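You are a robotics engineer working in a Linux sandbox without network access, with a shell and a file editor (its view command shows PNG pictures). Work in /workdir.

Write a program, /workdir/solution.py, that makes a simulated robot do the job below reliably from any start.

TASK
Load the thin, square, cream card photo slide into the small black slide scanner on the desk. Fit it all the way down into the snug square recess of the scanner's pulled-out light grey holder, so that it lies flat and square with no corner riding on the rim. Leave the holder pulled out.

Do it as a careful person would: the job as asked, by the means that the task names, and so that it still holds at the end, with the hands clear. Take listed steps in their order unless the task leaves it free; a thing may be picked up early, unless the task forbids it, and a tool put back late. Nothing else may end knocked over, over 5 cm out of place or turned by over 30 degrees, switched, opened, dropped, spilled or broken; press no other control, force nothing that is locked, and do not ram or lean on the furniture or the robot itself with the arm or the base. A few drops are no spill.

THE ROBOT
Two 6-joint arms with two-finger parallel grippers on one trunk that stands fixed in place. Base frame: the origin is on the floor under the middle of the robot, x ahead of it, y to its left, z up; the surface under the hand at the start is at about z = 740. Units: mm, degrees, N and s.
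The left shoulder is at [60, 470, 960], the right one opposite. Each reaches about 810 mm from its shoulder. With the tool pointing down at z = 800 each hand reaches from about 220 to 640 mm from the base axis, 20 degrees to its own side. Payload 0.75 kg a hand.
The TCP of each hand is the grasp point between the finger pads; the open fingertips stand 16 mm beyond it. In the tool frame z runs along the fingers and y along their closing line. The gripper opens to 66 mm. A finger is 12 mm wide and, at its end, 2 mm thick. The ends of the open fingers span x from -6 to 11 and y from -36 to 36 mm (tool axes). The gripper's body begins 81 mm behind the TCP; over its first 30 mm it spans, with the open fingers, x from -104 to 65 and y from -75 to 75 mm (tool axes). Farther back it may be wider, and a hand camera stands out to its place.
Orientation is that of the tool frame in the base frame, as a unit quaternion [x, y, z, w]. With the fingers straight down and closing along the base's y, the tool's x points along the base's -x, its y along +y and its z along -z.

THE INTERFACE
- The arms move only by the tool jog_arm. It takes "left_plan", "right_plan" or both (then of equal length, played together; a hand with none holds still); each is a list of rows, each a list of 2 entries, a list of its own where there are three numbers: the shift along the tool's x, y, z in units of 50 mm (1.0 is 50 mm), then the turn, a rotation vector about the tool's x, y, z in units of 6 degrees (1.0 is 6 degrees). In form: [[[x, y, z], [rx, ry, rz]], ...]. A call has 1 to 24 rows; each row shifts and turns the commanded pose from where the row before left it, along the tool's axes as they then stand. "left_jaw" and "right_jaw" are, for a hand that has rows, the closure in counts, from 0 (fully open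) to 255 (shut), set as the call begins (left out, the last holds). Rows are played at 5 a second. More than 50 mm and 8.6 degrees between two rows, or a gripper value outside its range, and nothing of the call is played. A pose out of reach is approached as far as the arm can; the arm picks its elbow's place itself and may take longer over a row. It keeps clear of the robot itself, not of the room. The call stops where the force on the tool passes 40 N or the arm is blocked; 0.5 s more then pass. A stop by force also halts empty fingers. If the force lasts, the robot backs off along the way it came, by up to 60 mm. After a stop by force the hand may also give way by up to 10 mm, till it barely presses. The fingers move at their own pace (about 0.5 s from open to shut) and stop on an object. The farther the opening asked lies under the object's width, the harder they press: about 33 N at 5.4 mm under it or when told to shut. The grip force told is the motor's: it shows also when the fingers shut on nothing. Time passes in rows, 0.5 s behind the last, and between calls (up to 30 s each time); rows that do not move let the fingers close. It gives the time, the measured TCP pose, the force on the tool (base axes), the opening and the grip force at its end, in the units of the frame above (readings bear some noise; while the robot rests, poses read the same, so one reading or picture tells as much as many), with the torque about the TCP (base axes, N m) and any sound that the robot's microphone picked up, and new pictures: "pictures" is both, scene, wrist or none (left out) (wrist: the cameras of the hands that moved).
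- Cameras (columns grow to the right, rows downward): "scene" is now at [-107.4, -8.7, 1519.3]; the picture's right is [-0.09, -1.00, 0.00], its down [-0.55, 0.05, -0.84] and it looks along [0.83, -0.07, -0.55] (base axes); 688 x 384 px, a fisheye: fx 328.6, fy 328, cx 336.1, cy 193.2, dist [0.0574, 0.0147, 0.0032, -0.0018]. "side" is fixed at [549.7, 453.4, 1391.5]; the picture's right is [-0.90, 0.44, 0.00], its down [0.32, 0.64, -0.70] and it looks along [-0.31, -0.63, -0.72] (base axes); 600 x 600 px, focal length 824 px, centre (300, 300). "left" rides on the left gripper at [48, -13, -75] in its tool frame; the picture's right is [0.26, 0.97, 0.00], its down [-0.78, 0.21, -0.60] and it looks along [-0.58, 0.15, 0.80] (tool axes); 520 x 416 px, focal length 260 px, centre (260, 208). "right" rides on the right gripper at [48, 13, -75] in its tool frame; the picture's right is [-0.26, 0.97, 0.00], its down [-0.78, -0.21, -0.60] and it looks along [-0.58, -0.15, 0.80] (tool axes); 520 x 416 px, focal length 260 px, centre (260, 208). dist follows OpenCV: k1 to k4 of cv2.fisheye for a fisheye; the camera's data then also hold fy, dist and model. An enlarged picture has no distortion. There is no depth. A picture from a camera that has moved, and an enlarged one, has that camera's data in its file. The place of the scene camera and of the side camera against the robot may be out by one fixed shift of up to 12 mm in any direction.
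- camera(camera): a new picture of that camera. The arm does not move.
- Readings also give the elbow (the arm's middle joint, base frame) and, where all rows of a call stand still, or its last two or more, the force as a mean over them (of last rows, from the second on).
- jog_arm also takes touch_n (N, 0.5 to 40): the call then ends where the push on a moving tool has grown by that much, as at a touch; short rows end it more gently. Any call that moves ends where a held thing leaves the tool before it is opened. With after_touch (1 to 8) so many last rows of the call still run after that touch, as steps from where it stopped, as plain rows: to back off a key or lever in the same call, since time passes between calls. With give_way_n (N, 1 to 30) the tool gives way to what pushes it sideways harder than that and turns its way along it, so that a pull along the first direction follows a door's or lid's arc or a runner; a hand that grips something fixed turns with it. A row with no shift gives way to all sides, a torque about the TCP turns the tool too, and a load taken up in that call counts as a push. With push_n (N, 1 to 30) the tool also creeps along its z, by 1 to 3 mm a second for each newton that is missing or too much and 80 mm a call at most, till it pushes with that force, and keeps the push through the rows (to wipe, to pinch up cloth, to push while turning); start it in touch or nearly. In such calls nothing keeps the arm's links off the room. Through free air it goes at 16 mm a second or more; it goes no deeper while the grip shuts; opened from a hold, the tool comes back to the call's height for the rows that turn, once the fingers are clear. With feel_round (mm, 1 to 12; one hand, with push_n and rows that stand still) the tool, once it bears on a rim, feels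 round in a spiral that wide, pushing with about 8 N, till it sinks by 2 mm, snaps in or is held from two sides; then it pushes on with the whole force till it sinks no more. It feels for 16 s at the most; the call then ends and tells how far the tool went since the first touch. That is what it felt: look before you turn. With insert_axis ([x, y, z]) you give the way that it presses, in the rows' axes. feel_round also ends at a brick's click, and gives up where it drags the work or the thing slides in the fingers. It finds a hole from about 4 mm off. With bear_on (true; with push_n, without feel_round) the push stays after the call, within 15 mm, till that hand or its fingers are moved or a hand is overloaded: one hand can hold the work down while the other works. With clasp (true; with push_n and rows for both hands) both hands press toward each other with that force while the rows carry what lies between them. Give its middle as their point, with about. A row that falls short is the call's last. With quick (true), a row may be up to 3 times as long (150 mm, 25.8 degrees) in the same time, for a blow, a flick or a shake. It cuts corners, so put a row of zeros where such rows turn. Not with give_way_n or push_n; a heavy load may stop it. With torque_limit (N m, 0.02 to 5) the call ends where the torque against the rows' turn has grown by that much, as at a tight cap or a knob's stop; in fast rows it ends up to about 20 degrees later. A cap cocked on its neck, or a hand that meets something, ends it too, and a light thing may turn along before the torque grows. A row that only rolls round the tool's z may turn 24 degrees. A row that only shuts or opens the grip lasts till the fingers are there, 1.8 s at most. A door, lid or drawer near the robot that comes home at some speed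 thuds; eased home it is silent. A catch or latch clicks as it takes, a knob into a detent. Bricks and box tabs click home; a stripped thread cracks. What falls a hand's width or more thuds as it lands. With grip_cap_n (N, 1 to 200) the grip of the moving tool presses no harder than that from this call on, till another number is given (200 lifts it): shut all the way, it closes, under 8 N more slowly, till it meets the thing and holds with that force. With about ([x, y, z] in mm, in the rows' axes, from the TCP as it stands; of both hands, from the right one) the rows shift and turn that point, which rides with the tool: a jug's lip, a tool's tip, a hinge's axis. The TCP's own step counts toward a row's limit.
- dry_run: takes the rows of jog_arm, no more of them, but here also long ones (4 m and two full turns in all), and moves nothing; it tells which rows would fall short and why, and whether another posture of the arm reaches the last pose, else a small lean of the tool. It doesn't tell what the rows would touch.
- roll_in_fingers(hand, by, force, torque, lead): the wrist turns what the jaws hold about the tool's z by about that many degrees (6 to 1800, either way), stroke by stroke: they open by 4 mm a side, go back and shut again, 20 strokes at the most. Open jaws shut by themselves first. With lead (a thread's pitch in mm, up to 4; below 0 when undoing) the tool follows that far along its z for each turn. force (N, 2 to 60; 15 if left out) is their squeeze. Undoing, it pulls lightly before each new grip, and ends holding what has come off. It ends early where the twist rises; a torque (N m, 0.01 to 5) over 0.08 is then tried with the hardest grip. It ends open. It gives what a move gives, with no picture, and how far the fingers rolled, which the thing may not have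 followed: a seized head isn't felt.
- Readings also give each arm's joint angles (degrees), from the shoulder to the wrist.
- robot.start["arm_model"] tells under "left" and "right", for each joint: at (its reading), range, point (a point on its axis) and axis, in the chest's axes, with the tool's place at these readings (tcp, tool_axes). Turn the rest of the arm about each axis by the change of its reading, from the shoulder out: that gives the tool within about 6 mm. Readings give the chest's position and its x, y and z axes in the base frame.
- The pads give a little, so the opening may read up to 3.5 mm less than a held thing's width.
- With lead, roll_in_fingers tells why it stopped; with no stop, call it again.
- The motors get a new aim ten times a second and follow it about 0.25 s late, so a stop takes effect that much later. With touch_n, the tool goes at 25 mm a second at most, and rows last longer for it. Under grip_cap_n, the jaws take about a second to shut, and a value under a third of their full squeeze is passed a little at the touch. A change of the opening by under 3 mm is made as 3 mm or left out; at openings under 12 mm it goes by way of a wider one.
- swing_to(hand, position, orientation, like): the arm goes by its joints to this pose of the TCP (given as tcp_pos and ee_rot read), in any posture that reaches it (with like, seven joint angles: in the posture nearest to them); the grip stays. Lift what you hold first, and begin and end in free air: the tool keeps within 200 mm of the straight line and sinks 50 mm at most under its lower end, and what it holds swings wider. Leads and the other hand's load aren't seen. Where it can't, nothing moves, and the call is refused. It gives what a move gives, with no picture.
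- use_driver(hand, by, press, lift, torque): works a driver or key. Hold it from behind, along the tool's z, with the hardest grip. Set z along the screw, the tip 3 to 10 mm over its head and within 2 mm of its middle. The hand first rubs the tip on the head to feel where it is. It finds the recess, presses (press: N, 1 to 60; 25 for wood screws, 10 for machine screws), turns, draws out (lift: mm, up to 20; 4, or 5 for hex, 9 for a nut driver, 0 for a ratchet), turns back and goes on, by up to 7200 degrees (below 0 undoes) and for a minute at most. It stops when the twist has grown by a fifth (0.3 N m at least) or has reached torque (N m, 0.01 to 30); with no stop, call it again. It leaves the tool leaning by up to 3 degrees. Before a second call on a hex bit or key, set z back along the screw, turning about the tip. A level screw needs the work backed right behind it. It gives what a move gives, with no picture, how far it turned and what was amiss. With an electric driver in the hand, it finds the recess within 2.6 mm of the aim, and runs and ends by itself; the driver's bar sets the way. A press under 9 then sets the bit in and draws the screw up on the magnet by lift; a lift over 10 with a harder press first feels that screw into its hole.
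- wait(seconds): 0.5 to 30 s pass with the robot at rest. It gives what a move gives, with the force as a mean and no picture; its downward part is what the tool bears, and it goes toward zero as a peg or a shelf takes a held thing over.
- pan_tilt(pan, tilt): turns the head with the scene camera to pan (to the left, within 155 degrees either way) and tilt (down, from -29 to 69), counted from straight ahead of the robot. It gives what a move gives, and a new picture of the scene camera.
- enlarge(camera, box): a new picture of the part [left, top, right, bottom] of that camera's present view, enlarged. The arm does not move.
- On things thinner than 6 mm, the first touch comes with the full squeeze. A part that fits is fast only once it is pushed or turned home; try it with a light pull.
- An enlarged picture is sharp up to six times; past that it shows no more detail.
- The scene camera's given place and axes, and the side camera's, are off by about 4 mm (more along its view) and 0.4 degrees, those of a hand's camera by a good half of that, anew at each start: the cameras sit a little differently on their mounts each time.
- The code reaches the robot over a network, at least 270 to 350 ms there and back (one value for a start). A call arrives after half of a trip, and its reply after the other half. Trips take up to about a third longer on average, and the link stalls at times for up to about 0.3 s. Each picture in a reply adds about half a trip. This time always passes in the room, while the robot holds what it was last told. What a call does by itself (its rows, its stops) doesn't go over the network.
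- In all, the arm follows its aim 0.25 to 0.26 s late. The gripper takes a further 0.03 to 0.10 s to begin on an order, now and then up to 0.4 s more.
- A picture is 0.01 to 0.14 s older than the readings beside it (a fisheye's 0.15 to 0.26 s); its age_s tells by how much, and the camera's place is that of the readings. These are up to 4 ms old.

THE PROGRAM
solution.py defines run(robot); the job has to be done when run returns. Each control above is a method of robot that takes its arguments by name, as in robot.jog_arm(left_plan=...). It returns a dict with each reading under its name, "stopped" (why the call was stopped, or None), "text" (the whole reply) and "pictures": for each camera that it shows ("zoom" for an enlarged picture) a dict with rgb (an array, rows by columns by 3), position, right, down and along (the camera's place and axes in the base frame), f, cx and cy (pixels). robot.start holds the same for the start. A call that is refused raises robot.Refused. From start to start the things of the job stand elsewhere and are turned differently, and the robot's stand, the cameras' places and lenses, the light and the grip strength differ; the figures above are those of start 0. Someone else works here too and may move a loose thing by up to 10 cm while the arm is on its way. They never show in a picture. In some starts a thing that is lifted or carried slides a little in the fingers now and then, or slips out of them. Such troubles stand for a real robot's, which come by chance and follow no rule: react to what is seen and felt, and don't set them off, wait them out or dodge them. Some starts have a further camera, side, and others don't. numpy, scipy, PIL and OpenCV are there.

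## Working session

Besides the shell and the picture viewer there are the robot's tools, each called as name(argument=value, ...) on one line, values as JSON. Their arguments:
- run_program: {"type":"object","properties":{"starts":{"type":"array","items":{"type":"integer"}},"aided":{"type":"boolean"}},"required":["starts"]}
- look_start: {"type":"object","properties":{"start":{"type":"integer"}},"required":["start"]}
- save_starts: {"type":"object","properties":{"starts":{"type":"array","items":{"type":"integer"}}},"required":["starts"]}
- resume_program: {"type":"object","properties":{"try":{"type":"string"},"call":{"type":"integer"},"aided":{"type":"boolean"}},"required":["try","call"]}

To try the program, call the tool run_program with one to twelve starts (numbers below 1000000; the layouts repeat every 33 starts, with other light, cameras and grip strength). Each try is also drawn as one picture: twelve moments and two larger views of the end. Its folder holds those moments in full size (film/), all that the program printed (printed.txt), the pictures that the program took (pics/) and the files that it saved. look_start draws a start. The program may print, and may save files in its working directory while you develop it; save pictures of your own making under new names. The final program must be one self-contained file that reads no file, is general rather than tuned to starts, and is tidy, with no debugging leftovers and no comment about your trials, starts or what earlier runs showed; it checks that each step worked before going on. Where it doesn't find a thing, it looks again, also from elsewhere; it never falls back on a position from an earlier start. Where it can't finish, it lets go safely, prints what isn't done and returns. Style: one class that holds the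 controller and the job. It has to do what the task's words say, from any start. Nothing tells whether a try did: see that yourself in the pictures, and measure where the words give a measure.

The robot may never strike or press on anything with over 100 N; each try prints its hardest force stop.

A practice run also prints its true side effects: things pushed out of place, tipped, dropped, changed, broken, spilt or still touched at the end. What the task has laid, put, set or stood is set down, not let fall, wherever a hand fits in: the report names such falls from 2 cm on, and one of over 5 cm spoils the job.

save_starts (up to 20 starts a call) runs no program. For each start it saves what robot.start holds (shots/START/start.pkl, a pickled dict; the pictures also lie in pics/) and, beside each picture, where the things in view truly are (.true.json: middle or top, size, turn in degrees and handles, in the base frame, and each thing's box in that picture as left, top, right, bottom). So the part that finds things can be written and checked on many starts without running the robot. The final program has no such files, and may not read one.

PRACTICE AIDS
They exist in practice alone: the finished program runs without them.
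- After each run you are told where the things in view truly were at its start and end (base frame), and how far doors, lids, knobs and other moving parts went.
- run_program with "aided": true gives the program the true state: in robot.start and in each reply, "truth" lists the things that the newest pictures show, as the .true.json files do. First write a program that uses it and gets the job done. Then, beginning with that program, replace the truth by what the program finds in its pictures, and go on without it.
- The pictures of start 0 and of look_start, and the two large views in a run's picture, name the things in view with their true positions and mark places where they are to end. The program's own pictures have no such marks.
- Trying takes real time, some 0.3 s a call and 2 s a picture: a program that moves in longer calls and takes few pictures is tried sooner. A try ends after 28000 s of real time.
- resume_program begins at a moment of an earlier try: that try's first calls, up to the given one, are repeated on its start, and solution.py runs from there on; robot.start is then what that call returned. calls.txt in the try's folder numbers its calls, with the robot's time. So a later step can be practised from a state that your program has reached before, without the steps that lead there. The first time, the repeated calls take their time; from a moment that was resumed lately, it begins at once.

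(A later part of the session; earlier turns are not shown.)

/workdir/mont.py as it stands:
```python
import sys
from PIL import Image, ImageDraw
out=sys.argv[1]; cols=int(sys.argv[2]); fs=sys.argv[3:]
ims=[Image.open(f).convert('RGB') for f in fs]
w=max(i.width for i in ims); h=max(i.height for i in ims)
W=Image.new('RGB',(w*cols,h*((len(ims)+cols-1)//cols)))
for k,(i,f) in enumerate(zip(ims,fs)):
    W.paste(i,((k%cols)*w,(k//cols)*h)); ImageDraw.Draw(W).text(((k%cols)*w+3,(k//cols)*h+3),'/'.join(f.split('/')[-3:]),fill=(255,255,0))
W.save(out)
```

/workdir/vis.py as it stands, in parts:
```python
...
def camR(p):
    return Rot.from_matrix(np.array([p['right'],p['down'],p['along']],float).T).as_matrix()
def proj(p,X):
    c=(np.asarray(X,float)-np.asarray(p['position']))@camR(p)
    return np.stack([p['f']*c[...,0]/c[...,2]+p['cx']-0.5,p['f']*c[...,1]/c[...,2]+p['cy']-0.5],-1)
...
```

run_program(starts=[0,12,13,16,20,35], aided=true)

```text
start 0: the program ran to its end; ended at 1 s after 1 calls; force stops 0; side effects: none; picture: runs/007_start0/film.png
truly, at the start (base frame, mm): beach slide middle [343.0, -118.0, 741.0], turned 150.0 degrees; slide scanner holder well top [480.0, 100.0, 762.0], turned -90.0 degrees; slide scanner power button middle [570.0, 130.0, 851.0], slid to -0.0 (shut 0.0, open 3.0); slide scanner scan button middle [570.0, 70.0, 851.0], slid to -0.0 (shut 0.0, open 3.0); slide scanner holder middle [462.0, 100.0, 764.0], slid to 85.0 (shut 0.0, open 85.0); wireless memory key middle [430.0, 218.0, 747.0], turned -90.0 degrees; slide scanner middle [575.0, 100.0, 795.0], turned -90.0 degrees
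truly, at the end (base frame, mm): beach slide middle [343.0, -118.0, 741.0], turned 150.0 degrees; slide scanner holder well top [480.0, 100.0, 762.0], turned -90.0 degrees; slide scanner power button middle [570.0, 130.0, 851.0], slid to -0.0 (shut 0.0, open 3.0); slide scanner scan button middle [570.0, 70.0, 851.0], slid to -0.0 (shut 0.0, open 3.0); slide scanner holder middle [462.0, 100.0, 764.0], slid to 85.0 (shut 0.0, open 85.0); wireless memory key middle [430.0, 218.0, 747.0], turned -90.0 degrees; slide scanner middle [575.0, 100.0, 795.0], turned -90.0 degrees
truly, parts that move: slide scanner power button slides from 0 (shut) to 3 (open) mm: -0 at the start, -0 to -0 on the way, -0 at the end; slide scanner scan button slides from 0 (shut) to 3 (open) mm: -0 at the start, -0 to -0 on the way, -0 at the end; slide scanner holder slides from 0 (shut) to 85 (open) mm: 85 at the start, 85 to 85 on the way, 85 at the end

start 12: the program ran to its end; ended at 1 s after 1 calls; force stops 0; side effects: none; picture: runs/007_start12/film.png
truly, at the start (base frame, mm): beach slide middle [264.0, -21.0, 741.0], turned 119.0 degrees; slide scanner holder well top [430.0, 50.0, 762.0], turned -90.0 degrees; slide scanner power button middle [520.0, 80.0, 851.0], slid to -0.0 (shut 0.0, open 3.0); slide scanner scan button middle [520.0, 20.0, 851.0], slid to -0.0 (shut 0.0, open 3.0); slide scanner holder middle [412.0, 50.0, 764.0], slid to 85.0 (shut 0.0, open 85.0); slide scanner middle [525.0, 50.0, 795.0], turned -90.0 degrees; wireless memory key middle [250.0, 250.0, 747.0], turned -90.0 degrees; slide scanner cord middle [661.0, 141.0, 784.0]; slide scanner plug middle [720.0, 200.0, 753.0], turned -90.0 degrees
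truly, at the end (base frame, mm): beach slide middle [264.0, -21.0, 741.0], turned 119.0 degrees; slide scanner holder well top [430.0, 50.0, 762.0], turned -90.0 degrees; slide scanner power button middle [520.0, 80.0, 851.0], slid to -0.0 (shut 0.0, open 3.0); slide scanner scan button middle [520.0, 20.0, 851.0], slid to -0.0 (shut 0.0, open 3.0); slide scanner holder middle [412.0, 50.0, 764.0], slid to 85.0 (shut 0.0, open 85.0); slide scanner middle [525.0, 50.0, 795.0], turned -90.0 degrees; wireless memory key middle [250.0, 250.0, 747.0], turned -90.0 degrees; slide scanner cord middle [661.0, 141.0, 784.0]; slide scanner plug middle [720.0, 200.0, 753.0], turned -90.0 degrees
truly, parts that move: slide scanner power button slides from 0 (shut) to 3 (open) mm: -0 at the start, -0 to -0 on the way, -0 at the end; slide scanner scan button slides from 0 (shut) to 3 (open) mm: -0 at the start, -0 to -0 on the way, -0 at the end; slide scanner holder slides from 0 (shut) to 85 (open) mm: 85 at the start, 85 to 85 on the way, 85 at the end

start 13: the program ran to its end; ended at 1 s after 1 calls; force stops 0; side effects: none; picture: runs/007_start13/film.png
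truly, at the start (base frame, mm): beach slide middle [473.0, -81.0, 741.0], turned -167.0 degrees; slide scanner holder well top [480.0, 100.0, 762.0], turned -90.0 degrees; slide scanner holder middle [462.0, 100.0, 764.0], slid to 85.0 (shut 0.0, open 85.0); slide scanner power button middle [570.0, 130.0, 851.0], slid to -0.0 (shut 0.0, open 3.0); slide scanner scan button middle [570.0, 70.0, 851.0], slid to -0.0 (shut 0.0, open 3.0); slide scanner middle [575.0, 100.0, 795.0], turned -90.0 degrees; wireless memory key middle [596.0, 300.0, 747.0], turned -90.0 degrees; slide scanner cord middle [711.0, 192.0, 784.0]
truly, at the end (base frame, mm): beach slide middle [473.0, -81.0, 741.0], turned -167.0 degrees; slide scanner holder well top [480.0, 100.0, 762.0], turned -90.0 degrees; slide scanner holder middle [462.0, 100.0, 764.0], slid to 85.0 (shut 0.0, open 85.0); slide scanner power button middle [570.0, 130.0, 851.0], slid to -0.0 (shut 0.0, open 3.0); slide scanner scan button middle [570.0, 70.0, 851.0], slid to -0.0 (shut 0.0, open 3.0); slide scanner middle [575.0, 100.0, 795.0], turned -90.0 degrees; wireless memory key middle [596.0, 300.0, 747.0], turned -90.0 degrees; slide scanner cord middle [711.0, 192.0, 784.0]
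truly, parts that move: slide scanner holder slides from 0 (shut) to 85 (open) mm: 85 at the start, 85 to 85 on the way, 85 at the end; slide scanner power button slides from 0 (shut) to 3 (open) mm: -0 at the start, -0 to -0 on the way, -0 at the end; slide scanner scan button slides from 0 (shut) to 3 (open) mm: -0 at the start, -0 to -0 on the way, -0 at the end

start 16: the program ran to its end; ended at 1 s after 1 calls; force stops 0; side effects: none; picture: runs/007_start16/film.png
truly, at the start (base frame, mm): beach slide middle [355.0, -39.0, 741.0], turned -55.0 degrees; slide scanner holder well top [430.0, 50.0, 762.0], turned -90.0 degrees; slide scanner power button middle [520.0, 80.0, 851.0], slid to -0.0 (shut 0.0, open 3.0); slide scanner scan button middle [520.0, 20.0, 851.0], slid to -0.0 (shut 0.0, open 3.0); slide scanner holder middle [412.0, 50.0, 764.0], slid to 85.0 (shut 0.0, open 85.0); wireless memory key middle [380.0, 327.0, 747.0], turned -90.0 degrees; slide scanner middle [525.0, 50.0, 795.0], turned -90.0 degrees; slide scanner cord middle [661.0, 142.0, 784.0]; slide scanner plug middle [720.0, 200.0, 753.0], turned -90.0 degrees
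truly, at the end (base frame, mm): beach slide middle [355.0, -39.0, 741.0], turned -55.0 degrees; slide scanner holder well top [430.0, 50.0, 762.0], turned -90.0 degrees; slide scanner power button middle [520.0, 80.0, 851.0], slid to -0.0 (shut 0.0, open 3.0); slide scanner scan button middle [520.0, 20.0, 851.0], slid to -0.0 (shut 0.0, open 3.0); slide scanner holder middle [412.0, 50.0, 764.0], slid to 85.0 (shut 0.0, open 85.0); wireless memory key middle [380.0, 327.0, 747.0], turned -90.0 degrees; slide scanner middle [525.0, 50.0, 795.0], turned -90.0 degrees; slide scanner cord middle [661.0, 142.0, 784.0]; slide scanner plug middle [720.0, 200.0, 753.0], turned -90.0 degrees
truly, parts that move: slide scanner power button slides from 0 (shut) to 3 (open) mm: -0 at the start, -0 to -0 on the way, -0 at the end; slide scanner scan button slides from 0 (shut) to 3 (open) mm: -0 at the start, -0 to -0 on the way, -0 at the end; slide scanner holder slides from 0 (shut) to 85 (open) mm: 85 at the start, 85 to 85 on the way, 85 at the end

start 20: the program ran to its end; ended at 1 s after 1 calls; force stops 0; side effects: none; picture: runs/007_start20/film.png
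truly, at the start (base frame, mm): beach slide middle [291.0, -119.0, 741.0], turned 92.0 degrees; slide scanner holder well top [430.0, 100.0, 762.0], turned -90.0 degrees; slide scanner power button middle [520.0, 130.0, 851.0], slid to -0.0 (shut 0.0, open 3.0); slide scanner scan button middle [520.0, 70.0, 851.0], slid to -0.0 (shut 0.0, open 3.0); slide scanner holder middle [412.0, 100.0, 764.0], slid to 85.0 (shut 0.0, open 85.0); slide scanner middle [525.0, 100.0, 795.0], turned -90.0 degrees; wireless memory key middle [380.0, 333.0, 747.0], turned -90.0 degrees; slide scanner cord middle [661.0, 191.0, 784.0]
truly, at the end (base frame, mm): beach slide middle [291.0, -119.0, 741.0], turned 92.0 degrees; slide scanner holder well top [430.0, 100.0, 762.0], turned -90.0 degrees; slide scanner power button middle [520.0, 130.0, 851.0], slid to -0.0 (shut 0.0, open 3.0); slide scanner scan button middle [520.0, 70.0, 851.0], slid to -0.0 (shut 0.0, open 3.0); slide scanner holder middle [412.0, 100.0, 764.0], slid to 85.0 (shut 0.0, open 85.0); slide scanner middle [525.0, 100.0, 795.0], turned -90.0 degrees; wireless memory key middle [380.0, 333.0, 747.0], turned -90.0 degrees; slide scanner cord middle [661.0, 191.0, 784.0]
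truly, parts that move: slide scanner power button slides from 0 (shut) to 3 (open) mm: -0 at the start, -0 to -0 on the way, -0 at the end; slide scanner scan button slides from 0 (shut) to 3 (open) mm: -0 at the start, -0 to -0 on the way, -0 at the end; slide scanner holder slides from 0 (shut) to 85 (open) mm: 85 at the start, 85 to 85 on the way, 85 at the end

start 35: the program ran to its end; ended at 0 s after 1 calls; force stops 0; side effects: none; picture: runs/007_start35/film.png
truly, at the start (base frame, mm): beach slide middle [233.0, -129.0, 741.0], turned -126.0 degrees; slide scanner holder well top [380.0, 100.0, 762.0], turned -90.0 degrees; slide scanner power button middle [470.0, 130.0, 851.0], slid to -0.0 (shut 0.0, open 3.0); slide scanner scan button middle [470.0, 70.0, 851.0], slid to -0.0 (shut 0.0, open 3.0); slide scanner holder middle [362.0, 100.0, 764.0], slid to 85.0 (shut 0.0, open 85.0); slide scanner middle [475.0, 100.0, 795.0], turned -90.0 degrees; wireless memory key middle [330.0, 198.0, 747.0], turned -90.0 degrees; slide scanner cord middle [611.0, 192.0, 784.0]; slide scanner plug middle [670.0, 250.0, 753.0], turned -90.0 degrees
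truly, at the end (base frame, mm): beach slide middle [233.0, -129.0, 741.0], turned -126.0 degrees; slide scanner holder well top [380.0, 100.0, 762.0], turned -90.0 degrees; slide scanner power button middle [470.0, 130.0, 851.0], slid to -0.0 (shut 0.0, open 3.0); slide scanner scan button middle [470.0, 70.0, 851.0], slid to -0.0 (shut 0.0, open 3.0); slide scanner holder middle [362.0, 100.0, 764.0], slid to 85.0 (shut 0.0, open 85.0); slide scanner middle [475.0, 100.0, 795.0], turned -90.0 degrees; wireless memory key middle [330.0, 198.0, 747.0], turned -90.0 degrees; slide scanner cord middle [611.0, 192.0, 784.0]; slide scanner plug middle [670.0, 250.0, 753.0], turned -90.0 degrees
truly, parts that move: slide scanner power button slides from 0 (shut) to 3 (open) mm: -0 at the start, -0 to -0 on the way, -0 at the end; slide scanner scan button slides from 0 (shut) to 3 (open) mm: -0 at the start, -0 to -0 on the way, -0 at the end; slide scanner holder slides from 0 (shut) to 85 (open) mm: 85 at the start, 85 to 85 on the way, 85 at the end
```

```bash
cd /workdir; python3 mont.py pics/a.png 3 runs/007_start{12,13,16,20,35,0}/pics/001_zoom.png; python3 -c "
from PIL import Image
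Image.open('/workdir/pics/a.png').resize((1500,1000),Image.LANCZOS).save('/workdir/pics/a.png')"
```

```text
(no output)
```

View /workdir/pics/a.png

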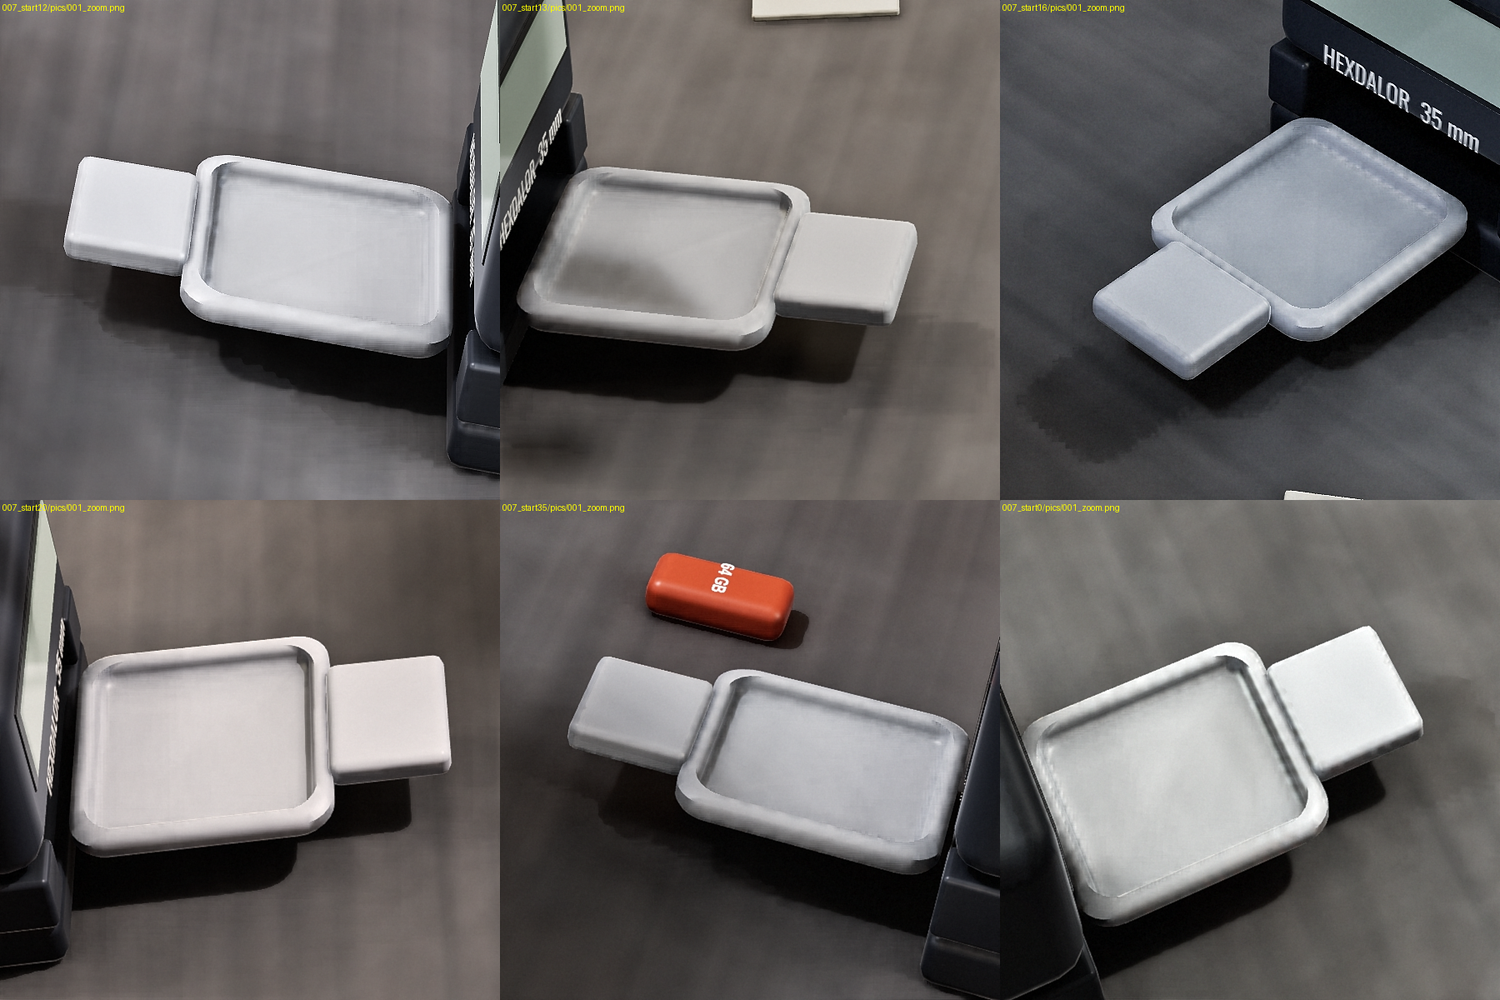

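```bash
cd /workdir; cat > fitshape.py <<'E'
import pickle,glob
from vis import *
from PIL import Image
np.set_printoptions(precision=2,suppress=True,linewidth=200)
def solid(x0,x1,b,z0,z1,rc,re):
    pts=[]
    for sx,sy,a0 in ((1,1,0),(-1,1,90),(-1,-1,180),(1,-1,270)):
        c=np.array([(x1-rc) if sx>0 else (x0+rc),sy*(b-rc)])
        for a in np.radians(a0+np.linspace(0,90,7)):
            for e in np.radians(np.linspace(-90,90,11)):
                r=rc-re+re*np.cos(e); z=(z1-re if e>0 else z0+re)+re*np.sin(e)
                pts.append([c[0]+r*np.cos(a),c[1]+r*np.sin(a),z])
    return np.array(pts)
def parts(v):
    return [solid(-v[0],v[0],v[1],-v[2],v[2],v[3],v[4]),solid(v[5],v[6],v[7],v[8],v[9],v[10],v[10]*.99)]
def outline(P,p,off):
    hs=[]
    for X in P:
        u=proj(p,X+off); i=cv2.convexHull(u.astype(np.float32),returnPoints=False)[:,0]; hs.append((u[i],i))
    out=[]
    for k,(u,i) in enumerate(hs):
        d=np.roll(u,-1,0)-u; L=np.linalg.norm(d,axis=1); s=np.r_[0,np.cumsum(L)]
        for t in np.arange(0,s[-1],6):
            j=np.searchsorted(s,t,'right')-1; f=(t-s[j])/L[j]; q=u[j]+f*d[j]
            n=np.array([d[j][1],-d[j][0]])/L[j]
            if n@(q-u.mean(0))<0:n=-n
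            if cv2.pointPolygonTest(hs[1-k][0].astype(np.float32),tuple(map(float,q)),True)>-4: continue
            X=P[k][i[j]]*(1-f)+f*P[k][i[(j+1)%len(i)]]
            if X[0]>30: continue
            out.append((k,i[j],i[(j+1)%len(i)],f,q,n))
    return out
V=[]
for f in sorted(glob.glob('runs/007_*/log.pkl')):
    d=pickle.load(open(f,'rb')); w=[t for t in d['truth'] if 'well' in t['name']][0]
    V.append([d['pic'],np.array(w['top'],float)+[0,0,2]])
v=np.array([38,35,5,10,3,-78,-38,18,-2,6,2.])
# coarse shift
for e in V:
    p=e[0]; g=p['rgb'].mean(2).astype(np.float32); m=np.zeros(g.shape,np.uint8)
    for X in parts(v): cv2.fillConvexPoly(m,cv2.convexHull(proj(p,X+e[1]).astype(np.int32)),1)
    k=cv2.GaussianBlur(m.astype(np.float32),(0,0),2)-cv2.GaussianBlur(m.astype(np.float32),(0,0),10)
    c=cv2.matchTemplate(cv2.copyMakeBorder(g,90,90,90,90,cv2.BORDER_REPLICATE),k,cv2.TM_CCORR)
    y,x=np.unravel_index(c.argmax(),c.shape); D=np.linalg.norm(e[1]-p['position'])
    e[1]=e[1]+(p['right']*(x-90)+p['down']*(y-90))*D/p['f']
x=np.r_[v,np.zeros(2*len(V))]
def offs(x,j): p,o=V[j]; return o+p['right']*x[11+2*j]+p['down']*x[12+2*j]
for it,w in enumerate([14,10,7,5,4,4]):
    obs=[]
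    for j,(p,o) in enumerate(V):
        g=cv2.GaussianBlur(p['rgb'].mean(2).astype(np.float32),(0,0),.8)
        O=outline(parts(x[:11]),p,offs(x,j)); q=np.array([o[4] for o in O]); n=np.array([o[5] for o in O])
        s=np.arange(-w,w+.01,.25); S=q[:,None]+s[None,:,None]*n[:,None]
        d=-gaussian_filter1d(map_coordinates(g,[S[...,1],S[...,0]],order=1),3,axis=1,order=1)
        obs.append((O,q+s[d.argmax(1)][:,None]*n,n))
    def res(x):
        P=parts(x[:11]); r=[]
        for j,(O,e,n) in enumerate(obs):
            X=np.array([P[k][a]*(1-f)+P[k][b]*f for k,a,b,f,_,_ in O])+offs(x,j)
            r.append(((proj(V[j][0],X)-e)*n).sum(1))
        return np.concatenate(r+[(x[:11]-v)*.3])
    s=least_squares(res,x,loss='cauchy',f_scale=1); x=s.x; print(x[:11],np.median(abs(s.fun)))
W=[]
for j,(p,o) in enumerate(V):
    im=p['rgb'].copy()
    for o in outline(parts(x[:11]),p,offs(x,j)): cv2.circle(im,tuple(np.round(o[4]).astype(int)),1,(255,0,0),-1)
    for z,col in((x[2],(0,200,0)),(-2,(0,0,255))):
        u=proj(p,offs(x,j)+np.array([[32,29,z],[32,-29,z],[-32,-29,z],[-32,29,z]]))
        cv2.polylines(im,[np.round(u*8).astype(np.int32)],True,col,1,cv2.LINE_AA,3)
    W.append(im[130:470])
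Image.fromarray(np.vstack([np.hstack(W[1:3]),np.hstack(W[4:6])])).save('pics/a.png')
E
python3 fitshape.py
```

```text
[ 37.71  35.82   3.94  10.8    2.66 -77.58 -37.36  20.27   3.63   6.64   2.47] 0.5042337111274238
[ 37.72  35.8    3.63  10.78   2.02 -76.92 -38.24  19.99   4.06   5.97   1.48] 0.4485814231997757
[ 36.98  36.66   4.59   9.64   5.19 -75.98 -37.56  19.94   3.9    6.06   1.75] 0.44578369175483956
[ 37.2   36.51   4.43   9.7    4.65 -76.13 -37.97  19.84   3.66   6.19   2.07] 0.458728648148771
[ 37.45  36.02   3.65  10.11   2.43 -76.33 -38.06  19.83   3.58   6.21   2.15] 0.45432883472532587
[ 37.35  36.7    4.63   9.72   5.32 -76.12 -38.    19.88   3.73   6.19   1.98] 0.4523458952615041
```

View /workdir/pics/a.png

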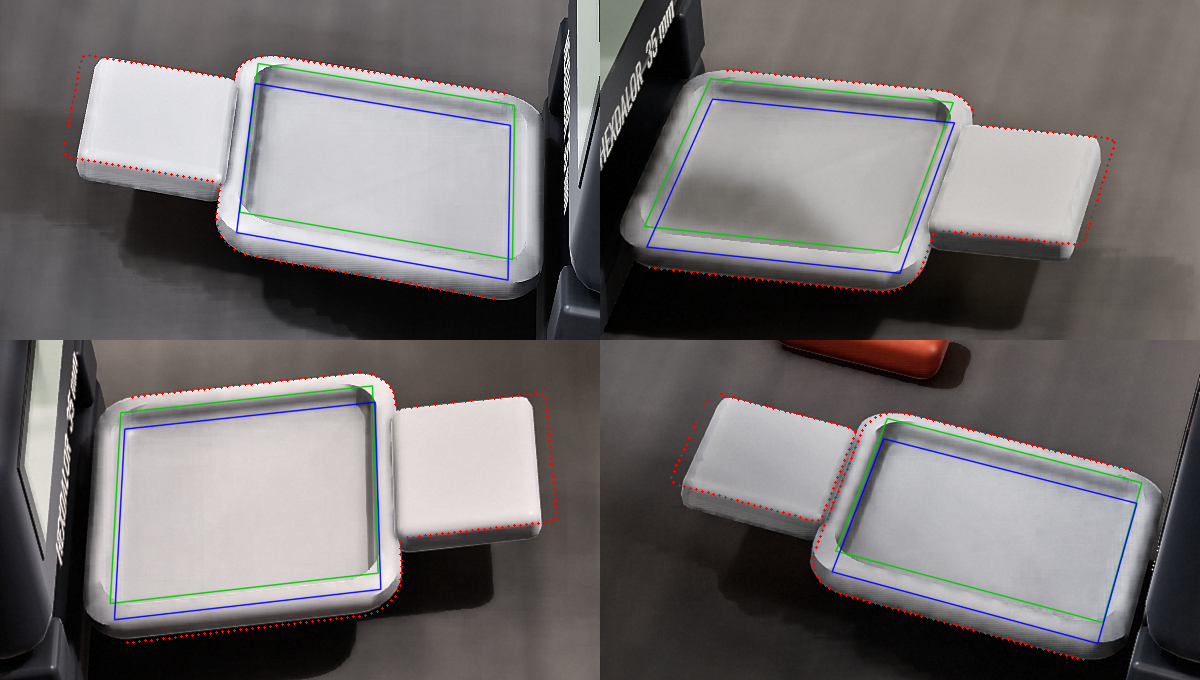

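```bash
cd /workdir; sed -i 's/^v=np.array.*/v=np.array([37,35,5,10,3,-73,-37,19,-1,7,2.])/; s/g=cv2.GaussianBlur(p\[.rgb.\].mean(2).astype(np.float32),(0,0),.8)/g=np.log(8+cv2.GaussianBlur(p["rgb"].mean(2).astype(np.float32),(0,0),.8))/; s/+\[0,0,2\]/+[0,0,1]/; s/(-2,(0,0,255))/(-1,(0,0,255))/' fitshape.py; python3 fitshape.py
```

```text
[ 38.22  36.02   4.11  11.11   3.02 -73.41 -36.41  20.71  -3.07   7.25   4.01] 0.3509643483133815
[ 38.05  35.97   3.98  11.02   2.7  -73.22 -36.45  20.69  -3.     7.15   3.8 ] 0.28967428331163814
[ 38.15  35.95   3.97  11.01   2.66 -73.33 -36.53  20.68  -2.99   7.14   3.78] 0.26471542348829613
[ 38.1   35.99   3.89  11.07   2.56 -73.29 -36.44  20.75  -2.98   7.12   3.86] 0.3174576251050704
[ 38.12  36.     3.85  11.08   2.51 -73.32 -36.4   20.77  -2.97   7.12   3.86] 0.27690320917885475
[ 38.12  35.99   3.83  11.07   2.46 -73.32 -36.45  20.75  -2.98   7.13   3.85] 0.2599019818319328
```

View /workdir/pics/a.png

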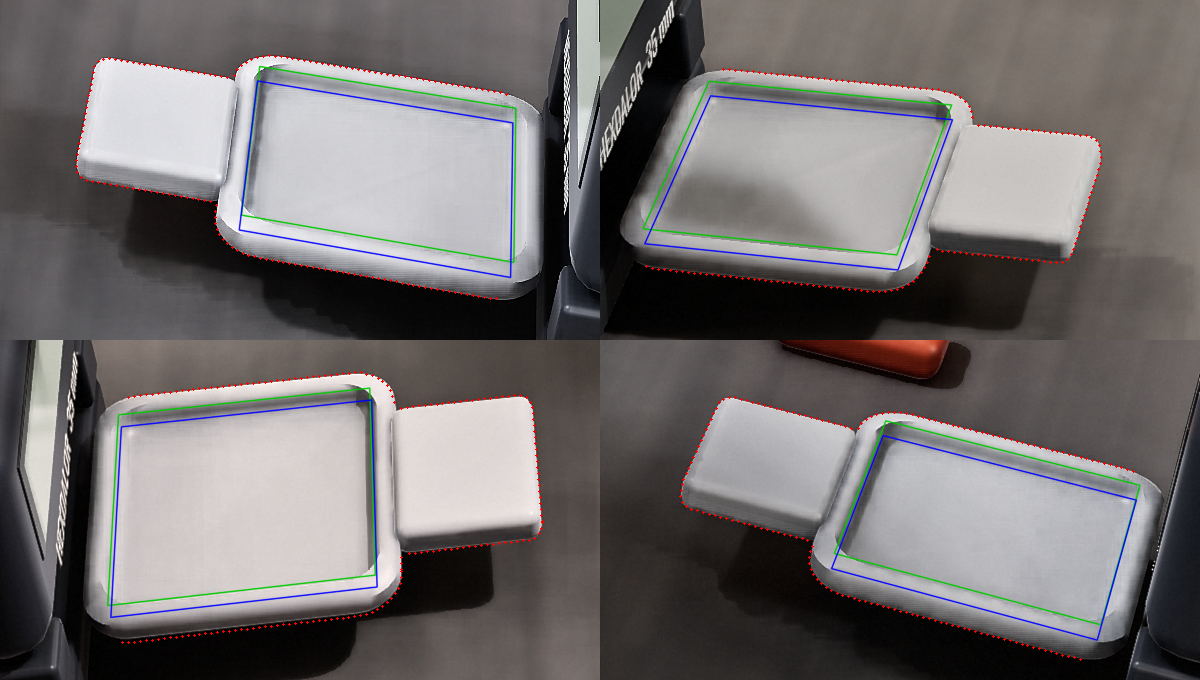

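```bash
cd /workdir; cat > fitfinger.py <<'E'
import pickle,glob
from vis import *
from PIL import Image
np.set_printoptions(precision=2,suppress=True,linewidth=200)
# v: xA,xB,far slope, outer thickness, outer dx/dz, outer dy/dz, outer x at tip
def model(v,sg):
    A=np.array([v[0],33*sg,16]);B=np.array([v[1],33*sg,16]); O=np.array([v[6],(33+v[3])*sg,16])
    segs=[(O+np.array([v[4],v[5]*sg,-1])*18,O+np.array([v[4],v[5]*sg,-1])*1,16),(A+(B-A)*.12,A+(B-A)*.88,12),(B+np.array([v[2],0,-1])*1.5,B+np.array([v[2],0,-1])*22,16)]
    X=[];T=[]
    for a,b,n in segs:
        X.append(a+(b-a)*np.linspace(0,1,n)[:,None]); T.append(np.tile((b-a)/np.linalg.norm(b-a),(n,1)))
    return np.vstack(X),np.vstack(T)
V=[]
for s in range(40):
    d=pickle.load(open(f'shots/{s}/start.pkl','rb'))
    for h in ['left','right']:
        p=dict(d['pictures'][h]); Rm=Rot.from_quat(d[h+'_ee_rot']).as_matrix(); pm=np.array(d[h+'_tcp_pos'])
        p['position']=Rm.T@(p['position']-pm)
        for k in('right','down','along'): p[k]=Rm.T@p[k]
        p['g']=np.log(10+cv2.GaussianBlur(p['rgb'].mean(2).astype(np.float32),(0,0),.6)); p['h']=h
        V.append(p)
v=np.array([8,0,-.55,.7,.4,.45,8])
def both(v):
    a,b=model(v,-1),model(v,1); return np.vstack([a[0],b[0]]),np.vstack([a[1],b[1]])
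def normals(p,X,T,o):
    u=proj(p,X+o); t=proj(p,X+o+T*.1)-u; t/=np.linalg.norm(t,axis=1)[:,None]
    n=np.stack([t[:,1],-t[:,0]],1)*np.where(X[:,1]<0,1,-1)[:,None]
    return u,n
offs=np.zeros((len(V),3))
X,T=both(v)
for j,p in enumerate(V):
    best=-9
    for o in np.mgrid[-6:6.1:.5,-5:5.1:.5,0:1:2].reshape(3,-1).T if j<0 else []: pass
    u,n=normals(p,X,T,np.zeros(3)); G=np.mgrid[-14:15,-14:15].reshape(2,-1).T
    f=lambda S:map_coordinates(p['g'],[S[...,1],S[...,0]],order=1)
    sc=np.minimum(f(u+2*n+G[:,None])-f(u-2*n+G[:,None]),.4).mean(1); g=G[sc.argmax()]
    offs[j]=(p['right']*g[0]+p['down']*g[1])*100/p['f']
for w in (4,3,2,2):
    obs=[];X,T=both(v)
    for p,o in zip(V,offs):
        u,n=normals(p,X,T,o); s=np.arange(-w,w+.01,.1); S=u[:,None]+s[None,:,None]*n[:,None]
        d=gaussian_filter1d(np.exp(map_coordinates(p['g'],[S[...,1],S[...,0]],order=1)),5,axis=1,order=1)
        obs.append((u+s[d.argmax(1)][:,None]*n,n))
    for p in V: p['Rc']=camR(p)
    def pr(p,X):
        c=(X-p['position'])@p['Rc']; return p['f']*c[:,:2]/c[:,2:]+[p['cx']-.5,p['cy']-.5]
    def res(x):
        X,_=both(x[:7]); O=x[7:].reshape(-1,3)
        return np.concatenate([((pr(p,X+o)-e)*n).sum(1) for p,o,(e,n) in zip(V,O,obs)]+[O.ravel()*.3,(x[:7]-v)*.5])
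    s=least_squares(res,np.r_[v,offs.ravel()],loss='cauchy',f_scale=.4,max_nfev=12); v=s.x[:7]; offs=s.x[7:].reshape(-1,3)
    print(v,np.median(abs(s.fun)),offs[0::2].mean(0),offs[1::2].mean(0),offs.std(0),abs(offs).max(0))
tp=np.array([p['position'] for p in V])-offs
print('true cam',tp[0::2].mean(0),tp[1::2].mean(0),tp[0::2].std(0),tp[1::2].std(0))
r=s.fun[:len(V)*88].reshape(len(V),88); print(np.median(r[0::2],0)); print(np.median(r[1::2],0))
E
python3 fitfinger.py
```

```text
[ 8.36  0.85 -0.49  1.82  0.21  0.65  8.99] 0.5568598791180235 [-0.72  0.08  0.57] [-0.25 -0.    0.41] [1.77 1.79 1.62] [4.19 5.58 4.68]
[ 8.45 -0.6  -0.28  3.03  0.19  0.52  8.52] 0.3051527874293728 [-0.56  0.08  0.72] [-0.11 -0.03  0.51] [1.72 1.8  1.66] [3.94 5.74 4.79]
[ 8.45 -0.87 -0.22  2.99  0.21  0.4   8.56] 0.2283506547687649 [-0.56  0.07  0.73] [-0.12  0.02  0.51] [1.68 1.78 1.67] [3.88 5.66 4.77]
[ 8.28 -0.99 -0.21  2.68  0.21  0.41  8.61] 0.2134735738480145 [-0.54  0.05  0.74] [-0.09  0.11  0.47] [1.7  1.78 1.72] [3.82 5.55 4.44]
true cam [ 48.16 -12.76 -75.12] [ 47.68  12.55 -73.97] [1.53 1.71 1.77] [1.73 1.53 1.64]
[ 0.08  0.    0.02  0.05  0.01 -0.03 -0.03 -0.06 -0.04 -0.08 -0.03  0.01  0.02 -0.01 -0.07 -0.04 -0.16 -0.15 -0.17 -0.2  -0.13 -0.17 -0.21 -0.24 -0.27 -0.32 -0.33 -0.31 -0.2  -0.08  0.03  0.31  0.46
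  0.66  0.72  0.81  0.89  1.    0.99  0.99  1.08  1.06  1.11  0.27 -0.   -0.03 -0.01 -0.02 -0.01 -0.   -0.01 -0.07 -0.03  0.02 -0.03 -0.06 -0.04  0.03 -0.02  0.02  0.09  0.11  0.13  0.12  0.08  0.12
  0.11  0.07  0.11  0.12  0.11  0.1  -0.03 -0.01 -0.02 -0.04 -0.07 -0.07 -0.06 -0.13 -0.08 -0.08 -0.13 -0.14 -0.12 -0.14 -0.15 -0.2 ]
[ 0.04 -0.02  0.05 -0.02  0.05 -0.01  0.03  0.03  0.03  0.03  0.02  0.03  0.05  0.05  0.07  0.06  0.05  0.05  0.09  0.05  0.06  0.1   0.13  0.06  0.05  0.06  0.09  0.06  0.05  0.08 -0.    0.01 -0.02
  0.03 -0.01 -0.01  0.   -0.04 -0.04 -0.04 -0.08 -0.06 -0.03 -0.08 -0.11 -0.05 -0.1  -0.04 -0.07 -0.03 -0.06 -0.02  0.02 -0.01 -0.01  0.05  0.02 -0.03  0.02 -0.03 -0.16 -0.2  -0.22 -0.23 -0.31 -0.29
 -0.28 -0.33 -0.37 -0.37 -0.33 -0.4  -0.24 -0.07  0.1   0.28  0.36  0.45  0.67  0.77  0.86  0.82  0.7   0.7   0.78  0.51  0.69  0.59]
```

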